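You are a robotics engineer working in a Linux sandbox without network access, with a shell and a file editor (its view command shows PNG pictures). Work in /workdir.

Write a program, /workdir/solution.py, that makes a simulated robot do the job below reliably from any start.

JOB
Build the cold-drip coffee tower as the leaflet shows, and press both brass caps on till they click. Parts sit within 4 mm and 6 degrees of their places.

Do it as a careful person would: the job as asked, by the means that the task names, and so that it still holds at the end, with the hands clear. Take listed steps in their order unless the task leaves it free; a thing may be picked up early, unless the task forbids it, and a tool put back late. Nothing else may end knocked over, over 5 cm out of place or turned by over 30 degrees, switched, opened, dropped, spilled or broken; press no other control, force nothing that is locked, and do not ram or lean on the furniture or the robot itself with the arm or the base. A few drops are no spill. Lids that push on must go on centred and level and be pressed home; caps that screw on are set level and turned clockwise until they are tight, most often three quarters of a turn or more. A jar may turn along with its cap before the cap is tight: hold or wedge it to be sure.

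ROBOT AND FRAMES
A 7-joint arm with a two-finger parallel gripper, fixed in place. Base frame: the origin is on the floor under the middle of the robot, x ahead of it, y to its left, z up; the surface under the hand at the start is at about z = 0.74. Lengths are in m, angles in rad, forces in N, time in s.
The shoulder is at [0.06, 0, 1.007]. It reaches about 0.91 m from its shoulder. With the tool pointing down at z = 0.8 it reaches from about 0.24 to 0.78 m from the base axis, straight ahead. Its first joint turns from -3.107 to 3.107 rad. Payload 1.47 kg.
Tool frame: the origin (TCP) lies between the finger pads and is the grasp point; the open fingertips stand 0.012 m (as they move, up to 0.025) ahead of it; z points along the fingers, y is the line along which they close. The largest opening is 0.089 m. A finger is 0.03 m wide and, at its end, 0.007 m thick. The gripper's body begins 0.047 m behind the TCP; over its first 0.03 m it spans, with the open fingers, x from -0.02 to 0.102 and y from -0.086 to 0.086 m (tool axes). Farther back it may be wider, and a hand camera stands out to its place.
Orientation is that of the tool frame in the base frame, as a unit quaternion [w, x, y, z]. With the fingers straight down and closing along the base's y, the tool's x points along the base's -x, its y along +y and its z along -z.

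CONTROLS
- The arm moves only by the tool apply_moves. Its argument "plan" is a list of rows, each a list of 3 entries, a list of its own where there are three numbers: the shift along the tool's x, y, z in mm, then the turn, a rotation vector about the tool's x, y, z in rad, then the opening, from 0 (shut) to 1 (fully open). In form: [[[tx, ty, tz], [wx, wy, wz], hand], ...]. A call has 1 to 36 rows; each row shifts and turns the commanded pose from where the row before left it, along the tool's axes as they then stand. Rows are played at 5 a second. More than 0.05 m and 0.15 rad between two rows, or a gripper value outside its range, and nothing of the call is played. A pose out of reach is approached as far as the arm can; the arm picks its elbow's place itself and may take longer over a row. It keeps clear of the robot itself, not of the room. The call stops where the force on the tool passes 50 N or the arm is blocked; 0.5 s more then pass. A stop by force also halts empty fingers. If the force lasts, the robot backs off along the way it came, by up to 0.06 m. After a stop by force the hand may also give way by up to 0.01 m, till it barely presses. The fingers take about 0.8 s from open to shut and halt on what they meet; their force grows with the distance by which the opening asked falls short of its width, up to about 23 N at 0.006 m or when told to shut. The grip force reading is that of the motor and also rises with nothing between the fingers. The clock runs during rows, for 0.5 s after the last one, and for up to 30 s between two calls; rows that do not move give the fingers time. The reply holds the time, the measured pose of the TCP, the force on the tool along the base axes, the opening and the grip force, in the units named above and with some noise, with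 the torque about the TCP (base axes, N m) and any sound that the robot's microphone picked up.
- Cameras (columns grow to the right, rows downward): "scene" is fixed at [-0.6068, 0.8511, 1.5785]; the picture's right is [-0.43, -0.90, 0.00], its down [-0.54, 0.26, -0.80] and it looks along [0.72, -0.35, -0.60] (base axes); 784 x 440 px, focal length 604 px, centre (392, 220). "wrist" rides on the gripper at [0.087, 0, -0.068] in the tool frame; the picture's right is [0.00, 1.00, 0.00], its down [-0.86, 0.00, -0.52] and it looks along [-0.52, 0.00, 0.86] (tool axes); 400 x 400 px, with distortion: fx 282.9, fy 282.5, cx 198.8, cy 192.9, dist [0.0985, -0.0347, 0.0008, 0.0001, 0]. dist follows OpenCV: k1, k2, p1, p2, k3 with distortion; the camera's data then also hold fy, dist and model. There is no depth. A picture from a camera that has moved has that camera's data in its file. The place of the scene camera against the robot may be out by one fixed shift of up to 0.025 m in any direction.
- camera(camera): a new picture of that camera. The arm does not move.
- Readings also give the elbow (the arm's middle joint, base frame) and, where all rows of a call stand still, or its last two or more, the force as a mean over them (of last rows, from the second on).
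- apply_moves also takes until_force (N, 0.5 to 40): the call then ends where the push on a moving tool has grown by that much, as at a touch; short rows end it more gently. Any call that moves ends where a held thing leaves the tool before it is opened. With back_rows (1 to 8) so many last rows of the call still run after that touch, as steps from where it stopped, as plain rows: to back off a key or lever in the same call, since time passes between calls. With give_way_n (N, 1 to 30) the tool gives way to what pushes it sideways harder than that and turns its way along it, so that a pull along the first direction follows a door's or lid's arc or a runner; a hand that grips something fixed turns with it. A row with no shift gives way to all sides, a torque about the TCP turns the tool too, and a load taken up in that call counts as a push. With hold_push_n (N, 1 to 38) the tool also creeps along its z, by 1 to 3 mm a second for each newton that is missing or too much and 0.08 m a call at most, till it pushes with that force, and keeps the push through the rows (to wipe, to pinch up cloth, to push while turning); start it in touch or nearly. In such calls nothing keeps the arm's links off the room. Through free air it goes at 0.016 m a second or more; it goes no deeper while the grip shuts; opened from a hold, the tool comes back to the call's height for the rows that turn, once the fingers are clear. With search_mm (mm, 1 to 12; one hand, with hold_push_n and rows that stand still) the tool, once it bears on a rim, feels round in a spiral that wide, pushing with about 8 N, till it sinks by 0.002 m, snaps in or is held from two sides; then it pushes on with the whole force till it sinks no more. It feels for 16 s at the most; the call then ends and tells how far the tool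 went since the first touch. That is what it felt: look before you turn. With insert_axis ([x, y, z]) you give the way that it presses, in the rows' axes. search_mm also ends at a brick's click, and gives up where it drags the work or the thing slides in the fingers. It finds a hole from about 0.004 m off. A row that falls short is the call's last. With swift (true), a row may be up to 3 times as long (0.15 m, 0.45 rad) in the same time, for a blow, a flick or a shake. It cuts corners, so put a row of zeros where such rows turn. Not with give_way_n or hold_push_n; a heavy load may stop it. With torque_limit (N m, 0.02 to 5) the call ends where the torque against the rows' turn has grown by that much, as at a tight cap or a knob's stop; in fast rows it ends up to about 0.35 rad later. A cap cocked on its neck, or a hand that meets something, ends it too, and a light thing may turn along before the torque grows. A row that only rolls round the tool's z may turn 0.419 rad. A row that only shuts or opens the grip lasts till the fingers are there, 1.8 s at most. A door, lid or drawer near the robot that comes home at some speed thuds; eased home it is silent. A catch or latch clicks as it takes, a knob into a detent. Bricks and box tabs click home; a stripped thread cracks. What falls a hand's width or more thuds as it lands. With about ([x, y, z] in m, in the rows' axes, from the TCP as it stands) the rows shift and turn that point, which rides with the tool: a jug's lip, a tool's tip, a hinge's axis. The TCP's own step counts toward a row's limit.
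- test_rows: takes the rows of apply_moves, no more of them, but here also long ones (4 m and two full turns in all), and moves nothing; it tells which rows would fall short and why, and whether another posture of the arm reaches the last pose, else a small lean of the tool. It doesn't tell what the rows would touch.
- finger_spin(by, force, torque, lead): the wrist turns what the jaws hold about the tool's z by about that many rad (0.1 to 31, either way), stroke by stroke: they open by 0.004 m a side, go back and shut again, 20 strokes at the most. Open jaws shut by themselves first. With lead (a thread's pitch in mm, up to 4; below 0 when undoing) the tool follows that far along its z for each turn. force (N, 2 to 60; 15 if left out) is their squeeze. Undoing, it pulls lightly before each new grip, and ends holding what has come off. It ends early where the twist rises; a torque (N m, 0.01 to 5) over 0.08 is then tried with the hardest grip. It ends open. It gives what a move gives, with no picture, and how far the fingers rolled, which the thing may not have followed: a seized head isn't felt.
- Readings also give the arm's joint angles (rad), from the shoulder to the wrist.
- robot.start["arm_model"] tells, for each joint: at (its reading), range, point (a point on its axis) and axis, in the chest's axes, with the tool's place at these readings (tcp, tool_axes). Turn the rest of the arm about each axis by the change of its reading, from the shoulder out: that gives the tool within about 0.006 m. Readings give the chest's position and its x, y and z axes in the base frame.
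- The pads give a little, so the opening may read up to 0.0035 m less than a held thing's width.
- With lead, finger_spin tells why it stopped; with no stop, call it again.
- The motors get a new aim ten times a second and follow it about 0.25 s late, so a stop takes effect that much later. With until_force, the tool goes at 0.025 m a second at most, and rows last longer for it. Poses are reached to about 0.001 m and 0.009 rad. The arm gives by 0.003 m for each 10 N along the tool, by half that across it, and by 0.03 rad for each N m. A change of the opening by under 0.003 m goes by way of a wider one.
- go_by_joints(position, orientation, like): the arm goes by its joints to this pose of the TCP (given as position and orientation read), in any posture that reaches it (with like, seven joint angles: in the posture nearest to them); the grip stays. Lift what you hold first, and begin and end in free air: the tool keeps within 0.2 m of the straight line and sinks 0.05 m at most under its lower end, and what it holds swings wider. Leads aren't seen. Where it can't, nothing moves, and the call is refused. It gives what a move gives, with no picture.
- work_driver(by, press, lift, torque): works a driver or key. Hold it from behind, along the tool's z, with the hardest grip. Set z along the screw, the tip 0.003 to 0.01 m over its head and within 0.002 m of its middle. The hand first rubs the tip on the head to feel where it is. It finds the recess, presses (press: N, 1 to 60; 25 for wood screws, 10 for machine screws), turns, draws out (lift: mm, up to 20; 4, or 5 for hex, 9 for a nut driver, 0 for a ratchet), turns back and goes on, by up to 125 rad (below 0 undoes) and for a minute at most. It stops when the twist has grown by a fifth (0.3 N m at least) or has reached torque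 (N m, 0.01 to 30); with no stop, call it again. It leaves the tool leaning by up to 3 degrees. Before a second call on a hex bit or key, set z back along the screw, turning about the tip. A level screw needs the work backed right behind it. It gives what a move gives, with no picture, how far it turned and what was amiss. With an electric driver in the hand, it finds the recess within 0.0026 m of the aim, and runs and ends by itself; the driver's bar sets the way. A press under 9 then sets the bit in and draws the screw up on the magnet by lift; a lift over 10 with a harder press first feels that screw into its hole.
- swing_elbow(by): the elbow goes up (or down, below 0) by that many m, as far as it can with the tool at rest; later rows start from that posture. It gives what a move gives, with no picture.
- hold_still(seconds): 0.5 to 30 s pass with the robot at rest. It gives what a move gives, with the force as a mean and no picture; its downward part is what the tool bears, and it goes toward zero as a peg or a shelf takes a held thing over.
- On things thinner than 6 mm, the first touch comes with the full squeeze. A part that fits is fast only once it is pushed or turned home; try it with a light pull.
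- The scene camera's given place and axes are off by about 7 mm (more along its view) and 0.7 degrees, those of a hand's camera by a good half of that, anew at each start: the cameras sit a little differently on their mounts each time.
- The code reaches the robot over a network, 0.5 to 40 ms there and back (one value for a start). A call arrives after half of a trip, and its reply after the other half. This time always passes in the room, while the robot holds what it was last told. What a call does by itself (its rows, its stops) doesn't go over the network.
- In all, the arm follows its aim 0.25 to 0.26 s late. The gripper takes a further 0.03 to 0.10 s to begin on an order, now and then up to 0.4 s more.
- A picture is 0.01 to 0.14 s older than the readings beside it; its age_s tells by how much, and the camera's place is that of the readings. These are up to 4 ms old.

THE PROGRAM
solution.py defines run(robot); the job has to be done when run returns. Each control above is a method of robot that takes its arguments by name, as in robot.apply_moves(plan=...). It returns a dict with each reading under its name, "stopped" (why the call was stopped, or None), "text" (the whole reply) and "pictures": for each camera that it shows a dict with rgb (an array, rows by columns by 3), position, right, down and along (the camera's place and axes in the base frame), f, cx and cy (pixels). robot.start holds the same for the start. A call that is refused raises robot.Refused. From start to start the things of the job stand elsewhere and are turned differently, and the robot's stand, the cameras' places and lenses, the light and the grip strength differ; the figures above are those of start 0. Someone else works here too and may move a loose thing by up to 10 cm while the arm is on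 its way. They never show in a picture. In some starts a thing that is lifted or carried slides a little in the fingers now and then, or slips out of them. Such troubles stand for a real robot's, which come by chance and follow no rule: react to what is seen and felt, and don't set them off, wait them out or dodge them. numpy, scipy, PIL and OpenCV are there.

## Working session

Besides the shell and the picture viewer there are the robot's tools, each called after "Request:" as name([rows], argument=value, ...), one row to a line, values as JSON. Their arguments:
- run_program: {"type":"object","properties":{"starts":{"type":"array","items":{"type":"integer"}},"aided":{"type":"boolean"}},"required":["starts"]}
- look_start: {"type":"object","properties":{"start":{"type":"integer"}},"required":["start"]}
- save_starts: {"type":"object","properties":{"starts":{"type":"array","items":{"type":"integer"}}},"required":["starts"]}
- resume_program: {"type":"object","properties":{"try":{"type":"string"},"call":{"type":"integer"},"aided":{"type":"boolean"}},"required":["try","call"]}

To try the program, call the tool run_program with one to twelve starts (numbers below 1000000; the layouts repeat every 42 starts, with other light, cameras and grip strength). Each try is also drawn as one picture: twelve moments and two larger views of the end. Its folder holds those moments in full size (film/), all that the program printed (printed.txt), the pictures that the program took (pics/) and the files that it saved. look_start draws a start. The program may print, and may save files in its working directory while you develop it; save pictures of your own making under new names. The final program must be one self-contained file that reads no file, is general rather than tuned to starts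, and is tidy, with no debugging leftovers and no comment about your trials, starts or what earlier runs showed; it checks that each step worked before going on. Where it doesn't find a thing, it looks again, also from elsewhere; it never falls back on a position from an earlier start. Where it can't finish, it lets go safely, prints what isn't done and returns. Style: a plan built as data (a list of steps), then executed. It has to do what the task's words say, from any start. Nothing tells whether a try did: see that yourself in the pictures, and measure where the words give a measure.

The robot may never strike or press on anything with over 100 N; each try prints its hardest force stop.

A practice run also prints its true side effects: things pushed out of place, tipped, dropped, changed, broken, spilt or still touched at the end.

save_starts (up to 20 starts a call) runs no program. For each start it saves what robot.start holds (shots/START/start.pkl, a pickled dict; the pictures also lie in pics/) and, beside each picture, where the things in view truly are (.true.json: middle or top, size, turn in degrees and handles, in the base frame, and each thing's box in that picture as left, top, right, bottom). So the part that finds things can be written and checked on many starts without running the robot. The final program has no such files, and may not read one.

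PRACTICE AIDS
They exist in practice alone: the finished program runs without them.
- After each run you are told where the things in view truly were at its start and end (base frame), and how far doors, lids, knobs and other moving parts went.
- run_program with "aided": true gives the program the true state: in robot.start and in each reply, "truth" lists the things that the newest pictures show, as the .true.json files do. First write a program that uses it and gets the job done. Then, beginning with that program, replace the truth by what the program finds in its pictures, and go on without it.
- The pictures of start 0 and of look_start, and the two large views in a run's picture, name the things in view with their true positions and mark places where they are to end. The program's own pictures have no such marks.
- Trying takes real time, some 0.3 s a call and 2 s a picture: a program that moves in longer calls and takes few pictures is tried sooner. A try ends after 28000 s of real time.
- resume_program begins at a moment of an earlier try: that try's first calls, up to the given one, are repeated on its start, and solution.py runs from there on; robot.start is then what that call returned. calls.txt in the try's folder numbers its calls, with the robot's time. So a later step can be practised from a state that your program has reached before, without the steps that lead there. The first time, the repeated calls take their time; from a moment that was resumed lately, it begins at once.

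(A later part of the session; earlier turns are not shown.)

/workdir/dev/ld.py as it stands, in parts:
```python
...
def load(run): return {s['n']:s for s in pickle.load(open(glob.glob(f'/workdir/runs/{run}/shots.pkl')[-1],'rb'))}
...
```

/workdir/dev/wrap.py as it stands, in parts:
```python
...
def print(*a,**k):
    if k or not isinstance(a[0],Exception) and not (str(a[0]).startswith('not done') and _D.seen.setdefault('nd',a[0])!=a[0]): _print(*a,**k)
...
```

Request:
run_program(starts=[2114,3000,3003,3006,3009,3012,3015,3018,3021,3024,3027,3030])

```text
start 2114: the program ran to its end; ended at 798 s after 396 calls; force stops 0; side effects: none; picture: runs/039_start2114/film.png
truly, at the start (base frame, m): tower base middle [0.303, 0.498, 0.764], turned -138.0 degrees; coffee beaker middle [0.153, 0.584, 0.781], turned 72.0 degrees; dark post middle [0.456, 0.317, 0.809], turned -41.0 degrees; pale post middle [0.522, 0.392, 0.8], turned -41.0 degrees; dark post middle [0.489, 0.354, 0.809], turned -41.0 degrees; pale post middle [0.555, 0.429, 0.8], turned -41.0 degrees; dark shelf middle [0.18, 0.7, 0.759], turned -42.0 degrees; pale shelf middle [0.317, 0.718, 0.756], turned 136.0 degrees; grounds cup middle [0.15, 0.431, 0.769], turned -11.0 degrees; mesh filter middle [0.278, 0.283, 0.756], turned 13.0 degrees; drip ring middle [0.44, 0.444, 0.75], turned -33.0 degrees; brass dripper middle [0.645, 0.527, 0.758], turned -123.0 degrees; water flask middle [0.499, 0.529, 0.779], turned -116.0 degrees; flask lid middle [0.032, 0.632, 0.755], turned -158.0 degrees; brass cap middle [0.412, 0.575, 0.75], turned 13.0 degrees; brass cap middle [0.385, 0.278, 0.75], turned -72.0 degrees
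truly, at the end (base frame, m): tower base middle [0.303, 0.498, 0.764], turned -138.0 degrees; coffee beaker middle [0.304, 0.498, 0.798], turned 53.0 degrees; dark post middle [0.254, 0.454, 0.826], turned -19.0 degrees; pale post middle [0.352, 0.542, 0.916], turned -19.0 degrees; dark post middle [0.352, 0.542, 0.826], turned -19.0 degrees; pale post middle [0.254, 0.453, 0.916], turned -19.0 degrees; dark shelf middle [0.304, 0.498, 0.859], turned 42.0 degrees; pale shelf middle [0.304, 0.497, 0.951], turned 42.0 degrees; grounds cup middle [0.303, 0.499, 0.874], turned -9.0 degrees; drip ring middle [0.303, 0.498, 0.903], turned -20.0 degrees; brass dripper middle [0.304, 0.498, 0.955], turned -111.0 degrees; water flask middle [0.303, 0.499, 0.998], turned 36.0 degrees; flask lid middle [0.304, 0.498, 1.042], turned -106.0 degrees; brass cap middle [0.352, 0.542, 0.966], turned -4.0 degrees; brass cap middle [0.254, 0.453, 0.966], turned -51.0 degrees
the arm was stopped on its way: stopped in row 7: the held thing left the tool; the commanded pose is now the measured one
the fingers met something beside the pale shelf

start 3000: the program ran to its end; ended at 603 s after 323 calls; force stops 0; side effects: none; picture: runs/039_start3000/film.png
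truly, at the start (base frame, m): tower base middle [0.379, 0.531, 0.764], turned -39.0 degrees; coffee beaker middle [0.205, 0.369, 0.781], turned 47.0 degrees; dark post middle [0.507, 0.301, 0.809], turned -46.0 degrees; pale post middle [0.578, 0.37, 0.8], turned -46.0 degrees; dark post middle [0.543, 0.336, 0.809], turned -46.0 degrees; pale post middle [0.614, 0.405, 0.8], turned -46.0 degrees; dark shelf middle [0.206, 0.664, 0.759], turned -52.0 degrees; pale shelf middle [0.279, 0.721, 0.759], turned -52.0 degrees; grounds cup middle [0.197, 0.509, 0.769], turned 162.0 degrees; mesh filter middle [0.268, 0.427, 0.756], turned -90.0 degrees; drip ring middle [0.319, 0.329, 0.75], turned -120.0 degrees; brass dripper middle [0.402, 0.216, 0.76], turned -146.0 degrees; water flask middle [0.56, 0.486, 0.779], turned -32.0 degrees; flask lid middle [0.029, 0.567, 0.755], turned -143.0 degrees; brass cap middle [0.422, 0.336, 0.75], turned -7.0 degrees; brass cap middle [0.507, 0.41, 0.75], turned -166.0 degrees
truly, at the end (base frame, m): tower base middle [0.379, 0.531, 0.764], turned -39.0 degrees; coffee beaker middle [0.38, 0.532, 0.798], turned 38.0 degrees; dark post middle [0.328, 0.573, 0.826], turned -5.0 degrees; pale post middle [0.328, 0.573, 0.916], turned -45.0 degrees; dark post middle [0.431, 0.49, 0.826], turned -24.0 degrees; pale post middle [0.431, 0.491, 0.916], turned -104.0 degrees; dark shelf middle [0.379, 0.532, 0.859], turned 141.0 degrees; pale shelf middle [0.379, 0.532, 0.951], turned 141.0 degrees; grounds cup middle [0.378, 0.531, 0.874], turned 153.0 degrees; drip ring middle [0.379, 0.532, 0.903], turned -109.0 degrees; brass dripper middle [0.379, 0.531, 0.955], turned -115.0 degrees; water flask middle [0.38, 0.531, 0.998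], turned 109.0 degrees; flask lid middle [0.38, 0.532, 1.042], turned -72.0 degrees; brass cap middle [0.328, 0.573, 0.966], turned 14.0 degrees; brass cap middle [0.431, 0.491, 0.966], turned -25.0 degrees

start 3003: the program ran to its end; ended at 789 s after 404 calls; force stops 0; side effects: none; picture: runs/039_start3003/film.png
truly, at the start (base frame, m): tower base middle [0.343, 0.576, 0.764], turned -45.0 degrees; coffee beaker middle [0.097, 0.571, 0.781], turned -33.0 degrees; dark post middle [0.462, 0.361, 0.809], turned -51.0 degrees; pale post middle [0.539, 0.424, 0.8], turned -51.0 degrees; dark post middle [0.501, 0.393, 0.809], turned -51.0 degrees; pale post middle [0.578, 0.456, 0.8], turned -51.0 degrees; dark shelf middle [0.175, 0.699, 0.759], turned -45.0 degrees; pale shelf middle [0.24, 0.764, 0.759], turned -45.0 degrees; grounds cup middle [0.284, 0.437, 0.769], turned -44.0 degrees; mesh filter middle [0.212, 0.494, 0.756], turned -74.0 degrees; drip ring middle [0.414, 0.424, 0.75], turned -112.0 degrees; brass dripper middle [0.406, 0.665, 0.76], turned 12.0 degrees; water flask middle [0.387, 0.309, 0.779], turned 16.0 degrees; flask lid middle [0.037, 0.649, 0.755], turned 47.0 degrees; brass cap middle [0.282, 0.345, 0.75], turned 171.0 degrees; brass cap middle [0.471, 0.48, 0.75], turned 26.0 degrees
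truly, at the end (base frame, m): tower base middle [0.343, 0.576, 0.764], turned -45.0 degrees; coffee beaker middle [0.344, 0.577, 0.798], turned -38.0 degrees; dark post middle [0.39, 0.53, 0.826], turned -16.0 degrees; pale post middle [0.296, 0.623, 0.916], turned -59.0 degrees; dark post middle [0.296, 0.623, 0.826], turned -2.0 degrees; pale post middle [0.39, 0.53, 0.916], turned -145.0 degrees; dark shelf middle [0.342, 0.576, 0.859], turned -45.0 degrees; pale shelf middle [0.343, 0.576, 0.951], turned -45.0 degrees; grounds cup middle [0.342, 0.575, 0.874], turned -79.0 degrees; drip ring middle [0.343, 0.575, 0.903], turned -97.0 degrees; brass dripper middle [0.343, 0.576, 0.955], turned -172.0 degrees; water flask middle [0.344, 0.576, 0.998], turned 41.0 degrees; flask lid middle [0.345, 0.576, 1.042], turned 112.0 degrees; brass cap middle [0.296, 0.623, 0.966], turned -173.0 degrees; brass cap middle [0.39, 0.53, 0.966], turned 92.0 degrees
the arm was stopped on its way: stopped in row 10: the held thing left the tool; the commanded pose is now the measured one

start 3006: the program ran to its end; ended at 557 s after 321 calls; force stops 0; side effects: none; picture: runs/039_start3006/film.png
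truly, at the start (base frame, m): tower base middle [0.304, 0.521, 0.764], turned 59.0 degrees; coffee beaker middle [0.081, 0.498, 0.781], turned -44.0 degrees; dark post middle [0.477, 0.364, 0.809], turned -55.0 degrees; pale post middle [0.559, 0.422, 0.8], turned -55.0 degrees; dark post middle [0.518, 0.393, 0.809], turned -55.0 degrees; pale post middle [0.6, 0.451, 0.8], turned -55.0 degrees; dark shelf middle [0.122, 0.625, 0.759], turned -49.0 degrees; pale shelf middle [0.154, 0.701, 0.759], turned -48.0 degrees; grounds cup middle [0.17, 0.409, 0.769], turned 124.0 degrees; mesh filter middle [0.429, 0.311, 0.756], turned -45.0 degrees; drip ring middle [0.272, 0.3, 0.75], turned -139.0 degrees; brass dripper middle [0.374, 0.361, 0.76], turned -172.0 degrees; water flask middle [0.462, 0.476, 0.779], turned -8.0 degrees; flask lid middle [-0.022, 0.592, 0.755], turned -69.0 degrees; brass cap middle [0.217, 0.267, 0.75], turned -177.0 degrees; brass cap middle [0.29, 0.209, 0.75], turned -161.0 degrees
truly, at the end (base frame, m): tower base middle [0.304, 0.521, 0.764], turned 59.0 degrees; coffee beaker middle [0.303, 0.522, 0.798], turned -65.0 degrees; dark post middle [0.27, 0.465, 0.826], turned -29.0 degrees; pale post middle [0.338, 0.578, 0.916], turned -26.0 degrees; dark post middle [0.338, 0.578, 0.826], turned 24.0 degrees; pale post middle [0.27, 0.465, 0.916], turned -156.0 degrees; dark shelf middle [0.305, 0.522, 0.859], turned -121.0 degrees; pale shelf middle [0.303, 0.521, 0.951], turned 59.0 degrees; grounds cup middle [0.305, 0.522, 0.874], turned 109.0 degrees; mesh filter middle [0.306, 0.523, 0.885], turned -15.0 degrees; drip ring middle [0.306, 0.523, 0.903], turned -121.0 degrees; brass dripper middle [0.304, 0.522, 0.955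], turned -165.0 degrees; water flask middle [0.303, 0.522, 0.998], turned 81.0 degrees; flask lid middle [0.303, 0.522, 1.042], turned -40.0 degrees; brass cap middle [0.27, 0.465, 0.966], turned -168.0 degrees; brass cap middle [0.338, 0.578, 0.966], turned -128.0 degrees
the arm was stopped on its way: stopped in row 7: the held thing left the tool; the commanded pose is now the measured one

start 3009: the program ran to its end; ended at 606 s after 328 calls; force stops 0; side effects: none; picture: runs/039_start3009/film.png
truly, at the start (base frame, m): tower base middle [0.367, 0.517, 0.764], turned -49.0 degrees; coffee beaker middle [0.116, 0.525, 0.781], turned 128.0 degrees; dark post middle [0.503, 0.302, 0.809], turned -36.0 degrees; pale post middle [0.562, 0.383, 0.8], turned -36.0 degrees; dark post middle [0.533, 0.343, 0.809], turned -36.0 degrees; pale post middle [0.591, 0.424, 0.8], turned -36.0 degrees; dark shelf middle [0.184, 0.63, 0.759], turned -46.0 degrees; pale shelf middle [0.251, 0.694, 0.759], turned -46.0 degrees; grounds cup middle [0.204, 0.481, 0.769], turned -54.0 degrees; mesh filter middle [0.243, 0.41, 0.756], turned -40.0 degrees; drip ring middle [0.283, 0.34, 0.75], turned -50.0 degrees; brass dripper middle [0.519, 0.454, 0.76], turned 116.0 degrees; water flask middle [0.357, 0.254, 0.779], turned 5.0 degrees; flask lid middle [0.031, 0.56, 0.755], turned 146.0 degrees; brass cap middle [0.383, 0.349, 0.75], turned -42.0 degrees; brass cap middle [0.346, 0.378, 0.75], turned -82.0 degrees
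truly, at the end (base frame, m): tower base middle [0.367, 0.517, 0.764], turned -49.0 degrees; coffee beaker middle [0.368, 0.516, 0.798], turned 109.0 degrees; dark post middle [0.411, 0.467, 0.826], turned -15.0 degrees; pale post middle [0.324, 0.566, 0.916], turned -45.0 degrees; dark post middle [0.324, 0.566, 0.826], turned -14.0 degrees; pale post middle [0.41, 0.467, 0.916], turned -117.0 degrees; dark shelf middle [0.367, 0.517, 0.859], turned 131.0 degrees; pale shelf middle [0.367, 0.517, 0.951], turned -49.0 degrees; grounds cup middle [0.367, 0.518, 0.874], turned -62.0 degrees; drip ring middle [0.367, 0.517, 0.903], turned -18.0 degrees; brass dripper middle [0.368, 0.517, 0.955], turned -132.0 degrees; water flask middle [0.369, 0.517, 0.998], turned 26.0 degrees; flask lid middle [0.369, 0.517, 1.042], turned -152.0 degrees; brass cap middle [0.324, 0.566, 0.966], turned -21.0 degrees; brass cap middle [0.41, 0.467, 0.966], turned -41.0 degrees
the pale shelf did not come up: stopped in row 4: the held thing left the tool; the commanded pose is now the measured one

start 3012: the program ran to its end; ended at 657 s after 347 calls; force stops 0; side effects: none; picture: runs/039_start3012/film.png
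truly, at the start (base frame, m): tower base middle [0.338, 0.421, 0.764], turned -48.0 degrees; coffee beaker middle [0.117, 0.429, 0.781], turned -55.0 degrees; dark post middle [0.441, 0.154, 0.809], turned -47.0 degrees; pale post middle [0.514, 0.223, 0.8], turned -47.0 degrees; dark post middle [0.477, 0.188, 0.809], turned -47.0 degrees; pale post middle [0.55, 0.257, 0.8], turned -47.0 degrees; dark shelf middle [0.162, 0.55, 0.755], turned -60.0 degrees; pale shelf middle [0.31, 0.634, 0.759], turned -42.0 degrees; grounds cup middle [0.185, 0.384, 0.769], turned -46.0 degrees; mesh filter middle [0.254, 0.325, 0.756], turned -98.0 degrees; drip ring middle [0.328, 0.229, 0.75], turned -37.0 degrees; brass dripper middle [0.416, 0.289, 0.76], turned 43.0 degrees; water flask middle [0.451, 0.553, 0.778], turned 34.0 degrees; flask lid middle [0.055, 0.508, 0.755], turned -106.0 degrees; brass cap middle [0.451, 0.249, 0.75], turned -82.0 degrees; brass cap middle [0.467, 0.327, 0.75], turned 87.0 degrees
truly, at the end (base frame, m): tower base middle [0.338, 0.421, 0.764], turned -48.0 degrees; coffee beaker middle [0.338, 0.421, 0.798], turned -82.0 degrees; dark post middle [0.382, 0.372, 0.826], turned -15.0 degrees; pale post middle [0.293, 0.47, 0.916], turned -34.0 degrees; dark post middle [0.293, 0.469, 0.826], turned 3.0 degrees; pale post middle [0.383, 0.372, 0.916], turned -105.0 degrees; dark shelf middle [0.338, 0.421, 0.859], turned 132.0 degrees; pale shelf middle [0.338, 0.42, 0.951], turned 132.0 degrees; grounds cup middle [0.339, 0.421, 0.874], turned -73.0 degrees; drip ring middle [0.339, 0.422, 0.903], turned -25.0 degrees; brass dripper middle [0.339, 0.42, 0.955], turned -175.0 degrees; water flask middle [0.339, 0.421, 0.998],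 turned -116.0 degrees; flask lid middle [0.339, 0.421, 1.042], turned -47.0 degrees; brass cap middle [0.293, 0.47, 0.966], turned 10.0 degrees; brass cap middle [0.383, 0.372, 0.966], turned 30.0 degrees
the arm was stopped on its way: stopped in row 2: the held thing left the tool; the commanded pose is now the measured one
the fingers missed the brass cap

start 3015: the program ran to its end; ended at 507 s after 295 calls; force stops 0; side effects: none; picture: runs/039_start3015/film.png
truly, at the start (base frame, m): tower base middle [0.568, 0.112, 0.764], turned -73.0 degrees; coffee beaker middle [0.342, 0.275, 0.781], turned -92.0 degrees; dark post middle [0.476, -0.126, 0.809], turned -95.0 degrees; pale post middle [0.576, -0.134, 0.8], turned -95.0 degrees; dark post middle [0.526, -0.13, 0.809], turned -95.0 degrees; pale post middle [0.626, -0.138, 0.8], turned -95.0 degrees; dark shelf middle [0.485, 0.319, 0.759], turned -93.0 degrees; pale shelf middle [0.599, 0.322, 0.759], turned 64.0 degrees; grounds cup middle [0.326, 0.119, 0.769], turned -54.0 degrees; mesh filter middle [0.52, -0.051, 0.756], turned -21.0 degrees; drip ring middle [0.427, -0.053, 0.75], turned -175.0 degrees; brass dripper middle [0.348, -0.192, 0.759], turned -144.0 degrees; water flask middle [0.599, -0.043, 0.779], turned -96.0 degrees; flask lid middle [0.382, 0.379, 0.755], turned 34.0 degrees; brass cap middle [0.405, 0.165, 0.75], turned -59.0 degrees; brass cap middle [0.451, 0.018, 0.75], turned -18.0 degrees
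truly, at the end (base frame, m): tower base middle [0.568, 0.112, 0.764], turned -73.0 degrees; coffee beaker middle [0.568, 0.112, 0.798], turned -95.0 degrees; dark post middle [0.549, 0.175, 0.826], turned -58.0 degrees; pale post middle [0.549, 0.175, 0.916], turned -97.0 degrees; dark post middle [0.587, 0.049, 0.826], turned -27.0 degrees; pale post middle [0.587, 0.049, 0.916], turned -177.0 degrees; dark shelf middle [0.568, 0.111, 0.859], turned 107.0 degrees; pale shelf middle [0.567, 0.113, 0.951], turned 107.0 degrees; grounds cup middle [0.569, 0.112, 0.874], turned -66.0 degrees; drip ring middle [0.57, 0.112, 0.903], turned -158.0 degrees; brass dripper middle [0.567, 0.113, 0.955], turned -155.0 degrees; water flask middle [0.567, 0.113, 0.998], turned 21.0 degrees; flask lid middle [0.567, 0.113, 1.042], turned 72.0 degrees; brass cap middle [0.549, 0.175, 0.966], turned -82.0 degrees; brass cap middle [0.587, 0.049, 0.966], turned 29.0 degrees

start 3018: the program ran to its end; ended at 582 s after 334 calls; force stops 0; side effects: none; picture: runs/039_start3018/film.png
truly, at the start (base frame, m): tower base middle [0.362, 0.429, 0.764], turned -36.0 degrees; coffee beaker middle [0.099, 0.441, 0.781], turned -44.0 degrees; dark post middle [0.415, 0.217, 0.809], turned -51.0 degrees; pale post middle [0.493, 0.28, 0.8], turned -51.0 degrees; dark post middle [0.454, 0.248, 0.809], turned -51.0 degrees; pale post middle [0.532, 0.311, 0.8], turned -51.0 degrees; dark shelf middle [0.157, 0.537, 0.759], turned -52.0 degrees; pale shelf middle [0.23, 0.593, 0.759], turned -52.0 degrees; grounds cup middle [0.17, 0.4, 0.769], turned -46.0 degrees; mesh filter middle [0.37, 0.161, 0.756], turned 6.0 degrees; drip ring middle [0.22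, 0.315, 0.75], turned 74.0 degrees; brass dripper middle [0.514, 0.448, 0.76], turned 140.0 degrees; water flask middle [0.467, 0.505, 0.779], turned -54.0 degrees; flask lid middle [0.026, 0.494, 0.755], turned 13.0 degrees; brass cap middle [0.549, 0.37, 0.75], turned 118.0 degrees; brass cap middle [0.317, 0.308, 0.75], turned 126.0 degrees
truly, at the end (base frame, m): tower base middle [0.362, 0.429, 0.764], turned -36.0 degrees; coffee beaker middle [0.362, 0.429, 0.798], turned -70.0 degrees; dark post middle [0.308, 0.468, 0.826], turned -17.0 degrees; pale post middle [0.309, 0.468, 0.916], turned -15.0 degrees; dark post middle [0.415, 0.39, 0.826], turned -37.0 degrees; pale post middle [0.415, 0.389, 0.916], turned -67.0 degrees; dark shelf middle [0.362, 0.428, 0.859], turned 144.0 degrees; pale shelf middle [0.362, 0.428, 0.951], turned 143.0 degrees; grounds cup middle [0.362, 0.428, 0.874], turned -62.0 degrees; drip ring middle [0.362, 0.428, 0.903], turned 67.0 degrees; brass dripper middle [0.362, 0.427, 0.955], turned 33.0 degrees; water flask middle [0.362, 0.427, 0.998], turned -48.0 degrees; flask lid middle [0.362, 0.426, 1.042], turned 42.0 degrees; brass cap middle [0.308, 0.468, 0.966], turned 91.0 degrees; brass cap middle [0.415, 0.389, 0.966], turned -110.0 degrees
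the beaker is not where it was

start 3021: the program ran to its end; ended at 507 s after 296 calls; force stops 0; side effects: none; picture: runs/039_start3021/film.png
truly, at the start (base frame, m): tower base middle [0.374, 0.47, 0.764], turned 65.0 degrees; coffee beaker middle [0.187, 0.523, 0.781], turned 133.0 degrees; dark post middle [0.52, 0.265, 0.809], turned -45.0 degrees; pale post middle [0.59, 0.336, 0.8], turned -45.0 degrees; dark post middle [0.555, 0.301, 0.809], turned -45.0 degrees; pale post middle [0.626, 0.371, 0.8], turned -45.0 degrees; dark shelf middle [0.216, 0.615, 0.759], turned -43.0 degrees; pale shelf middle [0.278, 0.683, 0.759], turned -43.0 degrees; grounds cup middle [0.386, 0.277, 0.769], turned -125.0 degrees; mesh filter middle [0.182, 0.419, 0.756], turned -48.0 degrees; drip ring middle [0.468, 0.337, 0.75], turned -124.0 degrees; brass dripper middle [0.28, 0.341, 0.76], turned 143.0 degrees; water flask middle [0.559, 0.424, 0.779], turned -45.0 degrees; flask lid middle [0.091, 0.566, 0.755], turned -46.0 degrees; brass cap middle [0.468, 0.172, 0.75], turned -89.0 degrees; brass cap middle [0.477, 0.226, 0.75], turned 139.0 degrees
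truly, at the end (base frame, m): tower base middle [0.374, 0.47, 0.764], turned 65.0 degrees; coffee beaker middle [0.374, 0.471, 0.798], turned 108.0 degrees; dark post middle [0.345, 0.41, 0.826], turned -20.0 degrees; pale post middle [0.402, 0.529, 0.916], turned -60.0 degrees; dark post middle [0.402, 0.529, 0.826], turned 20.0 degrees; pale post middle [0.345, 0.41, 0.916], turned -110.0 degrees; dark shelf middle [0.373, 0.47, 0.859], turned 65.0 degrees; pale shelf middle [0.374, 0.47, 0.951], turned 65.0 degrees; grounds cup middle [0.374, 0.469, 0.874], turned -110.0 degrees; mesh filter middle [0.374, 0.47, 0.885], turned -63.0 degrees; drip ring middle [0.373, 0.47, 0.903], turned -108.0 degrees; brass dripper middle [0.374, 0.469, 0.955], turned 8.0 degrees; water flask middle [0.375, 0.469, 0.998], turned -130.0 degrees; flask lid middle [0.375, 0.468, 1.042], turned -21.0 degrees; brass cap middle [0.345, 0.41, 0.966], turned -74.0 degrees; brass cap middle [0.402, 0.529, 0.966], turned 164.0 degrees

start 3024: the program ran to its end; ended at 521 s after 300 calls; force stops 0; side effects: none; picture: runs/039_start3024/film.png
truly, at the start (base frame, m): tower base middle [0.281, 0.453, 0.764], turned -40.0 degrees; coffee beaker middle [0.083, 0.475, 0.781], turned -44.0 degrees; dark post middle [0.515, 0.3, 0.809], turned -34.0 degrees; pale post middle [0.571, 0.383, 0.8], turned -34.0 degrees; dark post middle [0.543, 0.342, 0.809], turned -34.0 degrees; pale post middle [0.599, 0.424, 0.8], turned -34.0 degrees; dark shelf middle [0.153, 0.625, 0.759], turned -49.0 degrees; pale shelf middle [0.217, 0.7, 0.759], turned -34.0 degrees; grounds cup middle [0.135, 0.404, 0.769], turned -21.0 degrees; mesh filter middle [0.224,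 0.35, 0.756], turned -35.0 degrees; drip ring middle [0.28, 0.273, 0.75], turned -130.0 degrees; brass dripper middle [0.431, 0.366, 0.76], turned 9.0 degrees; water flask middle [0.463, 0.458, 0.779], turned -58.0 degrees; flask lid middle [0.004, 0.536, 0.755], turned 5.0 degrees; brass cap middle [0.326, 0.234, 0.75], turned -54.0 degrees; brass cap middle [0.465, 0.253, 0.75], turned -96.0 degrees
truly, at the end (base frame, m): tower base middle [0.281, 0.453, 0.764], turned -40.0 degrees; coffee beaker middle [0.281, 0.453, 0.798], turned -74.0 degrees; dark post middle [0.331, 0.41, 0.826], turned -15.0 degrees; pale post middle [0.231, 0.495, 0.916], turned -35.0 degrees; dark post middle [0.231, 0.496, 0.826], turned -5.0 degrees; pale post middle [0.331, 0.41, 0.916], turned -135.0 degrees; dark shelf middle [0.281, 0.453, 0.859], turned 140.0 degrees; pale shelf middle [0.281, 0.453, 0.951], turned 140.0 degrees; grounds cup middle [0.282, 0.452, 0.874], turned -52.0 degrees; drip ring middle [0.281, 0.453, 0.903], turned -110.0 degrees; brass dripper middle [0.28, 0.453, 0.955], turned 68.0 degrees; water flask middle [0.28, 0.453, 0.998], turned 32.0 degrees; flask lid middle [0.281, 0.454, 1.042], turned 64.0 degrees; brass cap middle [0.331, 0.41, 0.966], turned -15.0 degrees; brass cap middle [0.231, 0.495, 0.966], turned -66.0 degrees

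start 3027: the program ran to its end; ended at 567 s after 317 calls; force stops 0; side effects: none; picture: runs/039_start3027/film.png
truly, at the start (base frame, m): tower base middle [0.401, 0.431, 0.764], turned -52.0 degrees; coffee beaker middle [0.185, 0.446, 0.781], turned -51.0 degrees; dark post middle [0.555, 0.23, 0.809], turned -45.0 degrees; pale post middle [0.626, 0.301, 0.8], turned -45.0 degrees; dark post middle [0.59, 0.265, 0.809], turned -45.0 degrees; pale post middle [0.661, 0.336, 0.8], turned -45.0 degrees; dark shelf middle [0.23, 0.553, 0.759], turned -39.0 degrees; pale shelf middle [0.288, 0.624, 0.759], turned -39.0 degrees; grounds cup middle [0.22, 0.35, 0.769], turned -64.0 degrees; mesh filter middle [0.476, 0.522, 0.756], turned -21.0 degrees; drip ring middle [0.383, 0.26, 0.75], turned -52.0 degrees; brass dripper middle [0.468, 0.219, 0.76], turned 111.0 degrees; water flask middle [0.591, 0.393, 0.779], turned 113.0 degrees; flask lid middle [0.126, 0.51, 0.755], turned 11.0 degrees; brass cap middle [0.139, 0.395, 0.749], turned -141.0 degrees; brass cap middle [0.605, 0.203, 0.75], turned -167.0 degrees
truly, at the end (base frame, m): tower base middle [0.401, 0.431, 0.764], turned -52.0 degrees; coffee beaker middle [0.4, 0.431, 0.798], turned -74.0 degrees; dark post middle [0.442, 0.38, 0.826], turned -17.0 degrees; pale post middle [0.36, 0.483, 0.916], turned -56.0 degrees; dark post middle [0.36, 0.483, 0.826], turned -17.0 degrees; pale post middle [0.442, 0.38, 0.916], turned -116.0 degrees; dark shelf middle [0.401, 0.432, 0.859], turned 128.0 degrees; pale shelf middle [0.4, 0.431, 0.951], turned 129.0 degrees; grounds cup middle [0.401, 0.433, 0.874], turned -86.0 degrees; drip ring middle [0.402, 0.433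, 0.903], turned -33.0 degrees; brass dripper middle [0.4, 0.431, 0.955], turned 129.0 degrees; water flask middle [0.4, 0.431, 0.998], turned -129.0 degrees; flask lid middle [0.401, 0.43, 1.042], turned 10.0 degrees; brass cap middle [0.36, 0.483, 0.966], turned -111.0 degrees; brass cap middle [0.442, 0.38, 0.966], turned -169.0 degrees
the beaker is not where it was

start 3030: the program ran to its end; ended at 1506 s after 394 calls; force stops 0; side effects: cd cup on the floor; picture: runs/039_start3030/film.png
truly, at the start (base frame, m): tower base middle [0.401, 0.35, 0.764], turned 138.0 degrees; coffee beaker middle [0.266, 0.283, 0.781], turned 78.0 degrees; dark post middle [0.534, 0.172, 0.809], turned -38.0 degrees; pale post middle [0.595, 0.251, 0.8], turned -38.0 degrees; dark post middle [0.564, 0.212, 0.809], turned -38.0 degrees; pale post middle [0.625, 0.291, 0.8], turned -38.0 degrees; dark shelf middle [0.274, 0.572, 0.759], turned 126.0 degrees; pale shelf middle [0.482, 0.469, 0.747], turned -18.0 degrees; grounds cup middle [0.151, 0.379, 0.769], turned 49.0 degrees; mesh filter middle [0.228, 0.41, 0.756], turned 50.0 degrees; drip ring middle [0.324, 0.213, 0.75], turned -37.0 degrees; brass dripper middle [0.412, 0.195, 0.76], turned 150.0 degrees; water flask middle [0.583, 0.375, 0.779], turned -57.0 degrees; flask lid middle [0.083, 0.455, 0.755], turned -141.0 degrees; brass cap middle [0.502, 0.255, 0.75], turned -91.0 degrees; brass cap middle [0.443, 0.141, 0.75], turned -162.0 degrees
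truly, at the end (base frame, m): tower base middle [0.401, 0.35, 0.764], turned 138.0 degrees; coffee beaker middle [0.402, 0.351, 0.799], turned 76.0 degrees; dark post middle [0.449, 0.306, 0.826], turned -29.0 degrees; pale post middle [0.595, 0.251, 0.8], turned -38.0 degrees; dark post middle [0.352, 0.394, 0.826], turned -10.0 degrees; pale post middle [0.625, 0.291, 0.8], turned -38.0 degrees; dark shelf middle [0.4, 0.351, 0.86], turned 138.0 degrees; pale shelf middle [0.482, 0.469, 0.747], turned -18.0 degrees; mesh filter middle [0.228, 0.41, 0.756], turned 50.0 degrees; drip ring middle [0.324, 0.213, 0.75], turned -37.0 degrees; brass dripper middle [0.412, 0.195, 0.76], turned 150.0 degrees; water flask middle [0.583, 0.375, 0.779], turned -57.0 degrees; flask lid middle [0.083, 0.455, 0.755], turned -141.0 degrees; brass cap middle [0.502, 0.255, 0.75], turned -91.0 degrees; brass cap middle [0.443, 0.141, 0.75], turned -162.0 degrees
the arm was stopped on its way: stopped in row 7: the held thing left the tool; the commanded pose is now the measured one
no grounds cup is in sight
no grounds cup is in sight
no grounds cup is in sight
not done: fit grounds cup
not done: fit mesh filter
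not done: fit drip ring
not done: fit pale post
not done: fit pale post
not done: fit pale shelf
not done: fit brass cap
not done: press brass cap
not done: fit brass cap
not done: press brass cap
not done: fit dripper
not done: fit water flask
not done: fit flask lid
```

View /workdir/runs/039_start3030/film.png

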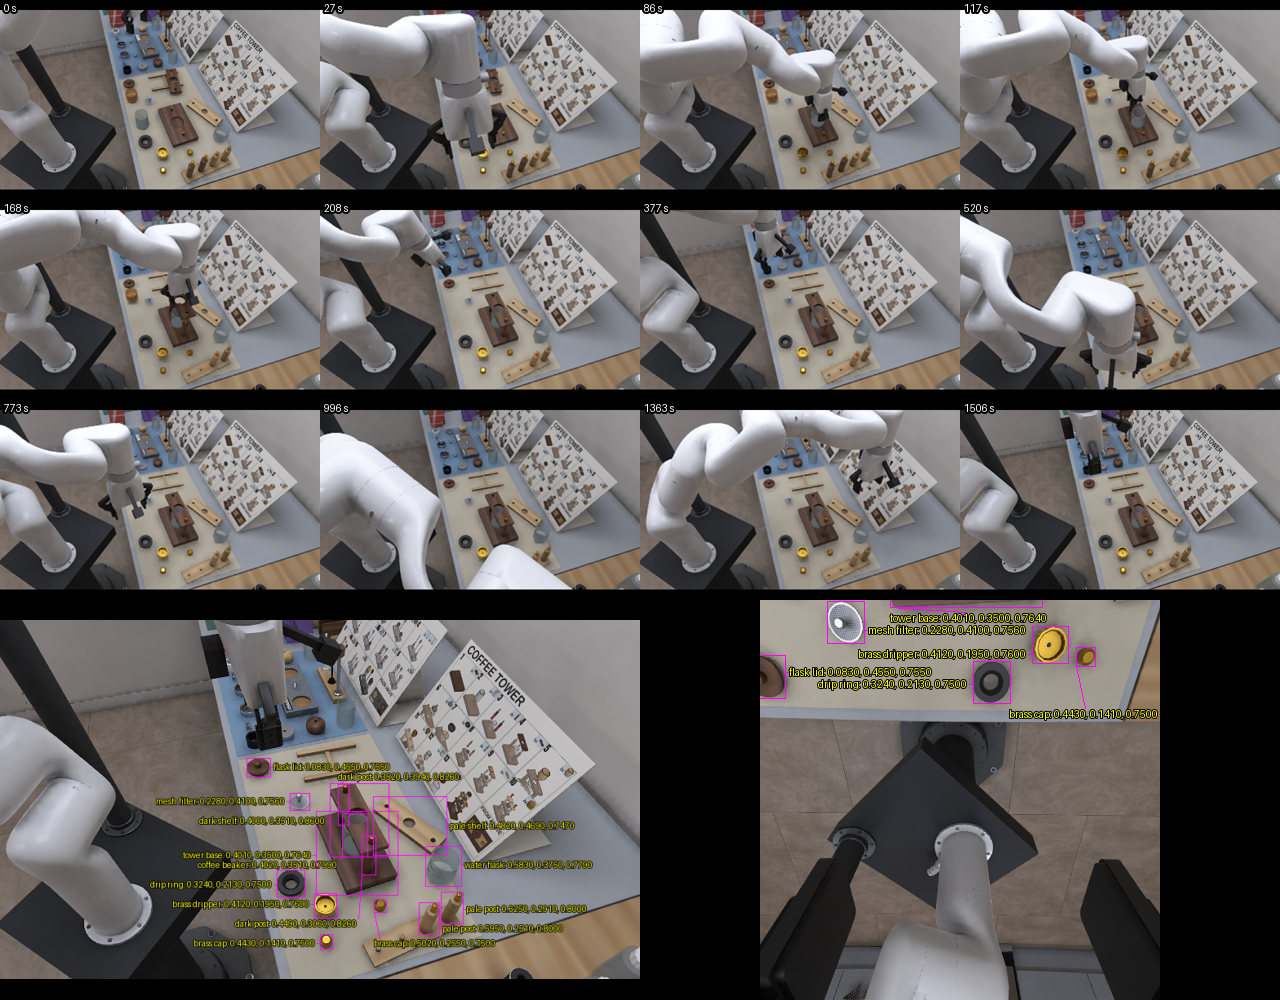

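```bash
cd /workdir; ls runs/039_start3030 runs/039_start3030/pics | head -80; grep -n "left the tool" -B8 -A8 runs/039_start3030/calls.txt | cut -c1-300; cat dev/verify.py
```

```text
runs/039_start3030:
calls.txt
film
film.png
pics
printed.txt
solution.py

runs/039_start3030/pics:
000_scene.json
000_scene.png
000_wrist.json
000_wrist.png
003_wrist.json
003_wrist.png
005_wrist.json
005_wrist.png
007_wrist.json
007_wrist.png
010_wrist.json
010_wrist.png
013_wrist.json
013_wrist.png
015_wrist.json
015_wrist.png
017_wrist.json
017_wrist.png
020_wrist.json
020_wrist.png
022_wrist.json
022_wrist.png
025_wrist.json
025_wrist.png
027_wrist.json
027_wrist.png
030_wrist.json
030_wrist.png
033_wrist.json
033_wrist.png
036_wrist.json
036_wrist.png
043_wrist.json
043_wrist.png
053_wrist.json
053_wrist.png
055_wrist.json
055_wrist.png
059_wrist.json
059_wrist.png
065_wrist.json
065_wrist.png
074_wrist.json
074_wrist.png
077_wrist.json
077_wrist.png
080_wrist.json
080_wrist.png
086_wrist.json
086_wrist.png
096_wrist.json
096_wrist.png
098_wrist.json
098_wrist.png
102_wrist.json
102_wrist.png
108_wrist.json
108_wrist.png
117_wrist.json
117_wrist.png
119_wrist.json
119_wrist.png
123_wrist.json
123_wrist.png
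132_wrist.json
132_wrist.png
135_wrist.json
135_wrist.png
138_wrist.json
138_wrist.png
140_wrist.json
import sys,glob,json,numpy as np,cv2
# verify.py RUN : for each start, wrist pictures over the tower's axis after the ring, after the dripper, and after the lid
rows=[]
for d in sorted(glob.glob(f'runs/{sys.argv[1]}_*')):
    if d.endswith('031_start2072'): continue
    L=[]
    for f in sorted(glob.glob(d+'/pics/*_wrist.json')):
        j=json.load(open(f)); r,dn,al=(np.array(j[k]) for k in('right','down','along'))
        x=-.856*dn-.517*al; z=-.517*dn+.856*al
        L.append((f[:-4]+'png',np.array(j['position'])-.0866*x+.0682*z))
    axis=L[-1][1][:2]
    on=[(f,p) for f,p in L if np.hypot(*(p[:2]-axis))<.02]
    ring=[f for f,p in on if .94<p[2]<.985][-1]
    ims=[cv2.resize(cv2.imread(f),(200,200),interpolation=cv2.INTER_AREA) for f in(ring,on[-5][0],on[-1][0])]
    row=np.hstack(ims); cv2.putText(row,d[-4:],(4,18),0,.6,(0,0,255),2); rows.append(row)
if len(rows)%2: rows.append(rows[0]*0)
cv2.imwrite('v/a.png',np.vstack([np.hstack(rows[i:i+2]) for i in range(0,len(rows),2)]))
```

```bash
cd /workdir; sed -n 132,156p runs/039_start3030/calls.txt | cut -c1-260; python - <<'E'
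import glob,json,numpy as np
for f in sorted(glob.glob('runs/039_start3030/pics/*_wrist.json')):
    n=int(f.split('/')[-1][:3])
    if 130<n<165:
        j=json.load(open(f)); r,dn,al=(np.array(j[k]) for k in('right','down','along'))
        x=-.856*dn-.517*al; z=-.517*dn+.856*al
        print(n,(np.array(j['position'])-.0866*x+.0682*z).round(3),z.round(2))
E
sed -n 140,200p src/c_room.py; cat mont.py
```

```text
132 245.8 s camera
133 280.1 s apply_moves
134 280.1 s camera
135 283.9 s apply_moves
136 283.9 s camera
137 287.7 s apply_moves
138 287.7 s camera
139 300.6 s apply_moves
140 300.6 s camera
141 304.3 s apply_moves
142 304.4 s camera
143 308.1 s apply_moves
144 308.1 s camera
145 340.1 s apply_moves
146 340.1 s camera
147 343.8 s apply_moves
148 343.8 s camera
149 347.6 s apply_moves
150 347.6 s camera
151 377.2 s apply_moves
152 377.2 s camera
153 380.9 s apply_moves
154 381.0 s camera
155 384.7 s apply_moves
156 384.7 s camera
132 [0.151 0.377 1.027] [ 0.    0.01 -1.  ]
135 [0.122 0.393 0.98 ] [-0.05  0.02 -1.  ]
138 [0.144 0.338 0.979] [ 0.08  0.34 -0.94]
140 [0.183 0.374 0.981] [ 0.05 -0.   -1.  ]
143 [0.517 0.198 1.08 ] [-0.03 -0.1  -0.99]
145 [0.445 0.069 1.079] [ 0.24 -0.24 -0.94]
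147 [0.562 0.147 1.08 ] [ 0.43  0.04 -0.9 ]
149 [0.494 0.212 1.079] [ 0.33  0.34 -0.88]
151 [0.321 0.266 1.079] [ 0.1   0.11 -0.99]
154 [0.158 0.428 1.081] [-0.09 -0.03 -1.  ]
156 [0.137 0.389 1.08 ] [-0.17  0.3  -0.94]
158 [0.258 0.438 1.08 ] [ 0.17  0.45 -0.88]
161 [0.223 0.618 0.869] [-0.05  0.02 -1.  ]
163 [0.202 0.573 0.869] [ 0.08  0.34 -0.94]
    def trespass(self, tool):
        """How far the camera or the wrist goes low outside the kit, where strange things may stand."""
        points = tool.outward(np.array([*WRIST, CAMERA])[:, :3] * MM)
        out = (points[:, :2] @ self.border[:, :2].T + self.border[:, 2]).max(1)
        return max(0.0, np.minimum(out + 0.03, TABLE + 0.2 - points[:, 2]).max())

    def costs(self, tools, opening, lift):
        """How awkward each tool pose is to come down to from lift above it; infinite where it can't be done."""
        costs = np.array([strain(tool, lift) + 3 * sum(is_near(tool, snag) for snag in self.snags) for tool in tools])
        reached = np.flatnonzero(np.isfinite(costs))
        if len(reached):
            leeway = self.leeway([tools[i] for i in reached], opening)
            trespass = np.array([self.trespass(tools[i]) for i in reached])
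            costs[reached] += crowding(leeway) + 30 * trespass
        return costs

    def route(self, start, goal, opening, load=(), sag=0.0):
        """Tool poses up from start, over everything and down to goal, both polar; the load may slide down by sag."""
        def leeway(*corners):
            tools = [from_polar(corners[0]), *sweep(corners[0], corners[-1], 4)]
            return self.leeway(tools, opening, [*load, *(point + UP * sag for point in load)], 0.015).min()

        near = length(from_polar(start).p[:2] - from_polar(goal).p[:2]) < 0.03 and abs(start[3] - goal[3]) < 0.4
        wishes = leeway(start), min(leeway(start), leeway(goal)) if near else 1, leeway(goal)
        hang = max([0.025, *(point[2] for point in load)])
        lowest = max(min(start[2], goal[2]), 0 if near else TABLE + 0.095 + hang)
        options = []
        for height in np.arange(min(lowest, 1.25), 1.26, 0.025):
            up, over = (drawn_in(np.r_[end[:2], max(end[2], height), end[3:]]) for end in (start, goal))
            legs = (start, up), (up, over), (over, goal)
            options.append((max(wish - leeway(*leg) for leg, wish in zip(legs, wishes)), height, legs))
            if options[-1][0] < 0.1:
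                break
        lack, _, legs = min(options)
        if lack > 0.6:
            raise Trouble("there is no free way for the arm")
        return [tool for leg in legs for tools in [sweep(*leg)] for tool in tools + tools[-1:]]


def sweep(start, goal, per_row=1):
    """Tool poses from one polar pose to another, as far apart as the rows of a call may be."""
    change = goal - start
    shift = length(change[:3] * [max(start[1], goal[1]), 1, 1])
    twist = abs(change[0] + change[3]) + length(change[4:]) + abs(change[0]) * max(length(start[4:]), length(goal[4:]))
    count = per_row * int(np.ceil(max(shift / 0.04, twist / 0.13)))
    return [from_polar(start + change * (i + 1) / count) for i in range(count)]


class Grip(NamedTuple):
    cost: float
    tool: Pose    # in the part's frame
    width: float  # of the part between the pads
    play: float   # between each pad and the part as the fingers come down

    @property
    def opening(self):
        return self.width + 2 * self.play


def grips_at(cost, axes, offset, height, width):
    """A roomy and a tight grip with the pads at this offset and height in the part's frame, in mm."""
import sys,pickle,cv2,numpy as np
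ids=[int(a) for a in sys.argv[2:]]
ims=[]
for i in ids:
    s=pickle.load(open(f'shots/{i}/start.pkl','rb'))
    im=s['pictures']['scene']['rgb'][:,:,::-1].copy()
    cv2.putText(im,str(i),(10,30),0,1,(0,0,255),2)
    ims.append(im)
cv2.imwrite(sys.argv[1],np.vstack([np.hstack(ims[k:k+2]) for k in range(0,len(ims),2)]))
```

```bash
cd /workdir; sed -n 108,133p runs/039_start3030/calls.txt | cut -c1-200; python - <<'E'
import glob,json,numpy as np,cv2
ims=[]
for f in sorted(glob.glob('runs/039_start3030/pics/*_wrist.json')):
    n=int(f.split('/')[-1][:3])
    if 115<n<142:
        j=json.load(open(f)); r,dn,al=(np.array(j[k]) for k in('right','down','along'))
        x=-.856*dn-.517*al; z=-.517*dn+.856*al
        print(n,(np.array(j['position'])-.0866*x+.0682*z).round(3),z.round(2),x.round(2))
        im=cv2.imread(f[:-4]+'png'); cv2.putText(im,str(n),(4,20),0,.7,(0,0,255),2); ims.append(im)
ims=ims[1:7]
cv2.imwrite('v/a.png',np.vstack([np.hstack(ims[:3]),np.hstack(ims[3:6])]))
E
```

```text
108 200.4 s apply_moves
109 200.4 s camera
110 201.1 s apply_moves
111 204.3 s apply_moves
112 204.3 s camera
113 208.1 s apply_moves
114 208.1 s camera
115 211.8 s apply_moves
116 211.8 s camera
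117 222.3 s apply_moves
118 222.3 s camera
119 225.7 s apply_moves
120 225.7 s camera
121 228.7 s apply_moves
122 228.7 s camera
123 231.4 s apply_moves
124 231.4 s camera
125 233.4 s apply_moves
126 233.4 s camera
127 239.0 s apply_moves
128 239.0 s camera
129 242.6 s apply_moves
130 242.6 s camera
131 245.7 s apply_moves
132 245.8 s camera
133 280.1 s apply_moves
117 [0.399 0.352 0.934] [-0.    0.01 -1.  ] [ 0.74 -0.67 -0.01]
119 [0.151 0.379 0.847] [ 0.   -0.01 -1.  ] [ 0.17  0.99 -0.01]
123 [0.152 0.379 0.797] [-0. -0. -1.] [ 0.17  0.99 -0.  ]
132 [0.151 0.377 1.027] [ 0.    0.01 -1.  ] [0.18 0.98 0.01]
135 [0.122 0.393 0.98 ] [-0.05  0.02 -1.  ] [-0.92  0.39  0.05]
138 [0.144 0.338 0.979] [ 0.08  0.34 -0.94] [0.22 0.91 0.35]
140 [0.183 0.374 0.981] [ 0.05 -0.   -1.  ] [ 1.   -0.06  0.05]
```

View /workdir/v/a.png

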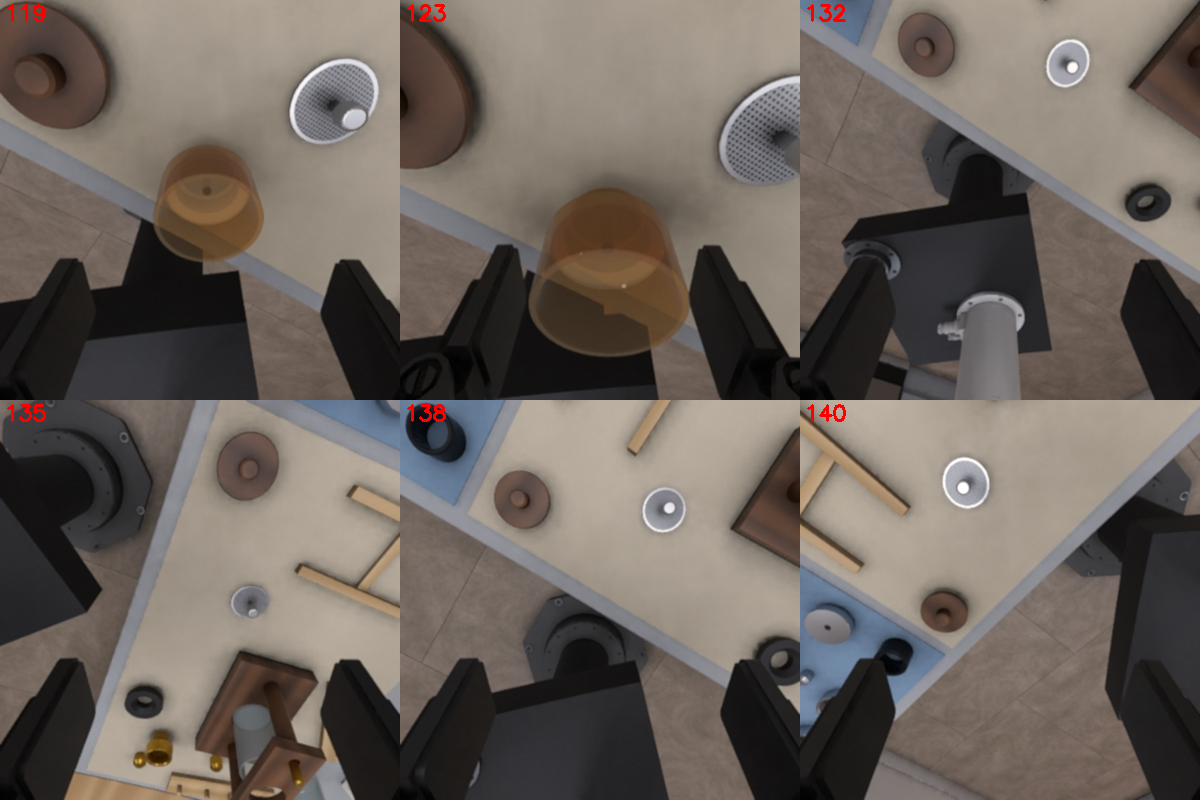

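```bash
cd /workdir; sed -i "s/if d.endswith('031_start2072'): continue/if 'not done' in open(d+'\/printed.txt').read(): continue/" dev/verify.py; for d in runs/039_*; do [ -f $d/printed.txt ] || echo missing $d; done; python dev/verify.py 039
```

```text
(no output)
```

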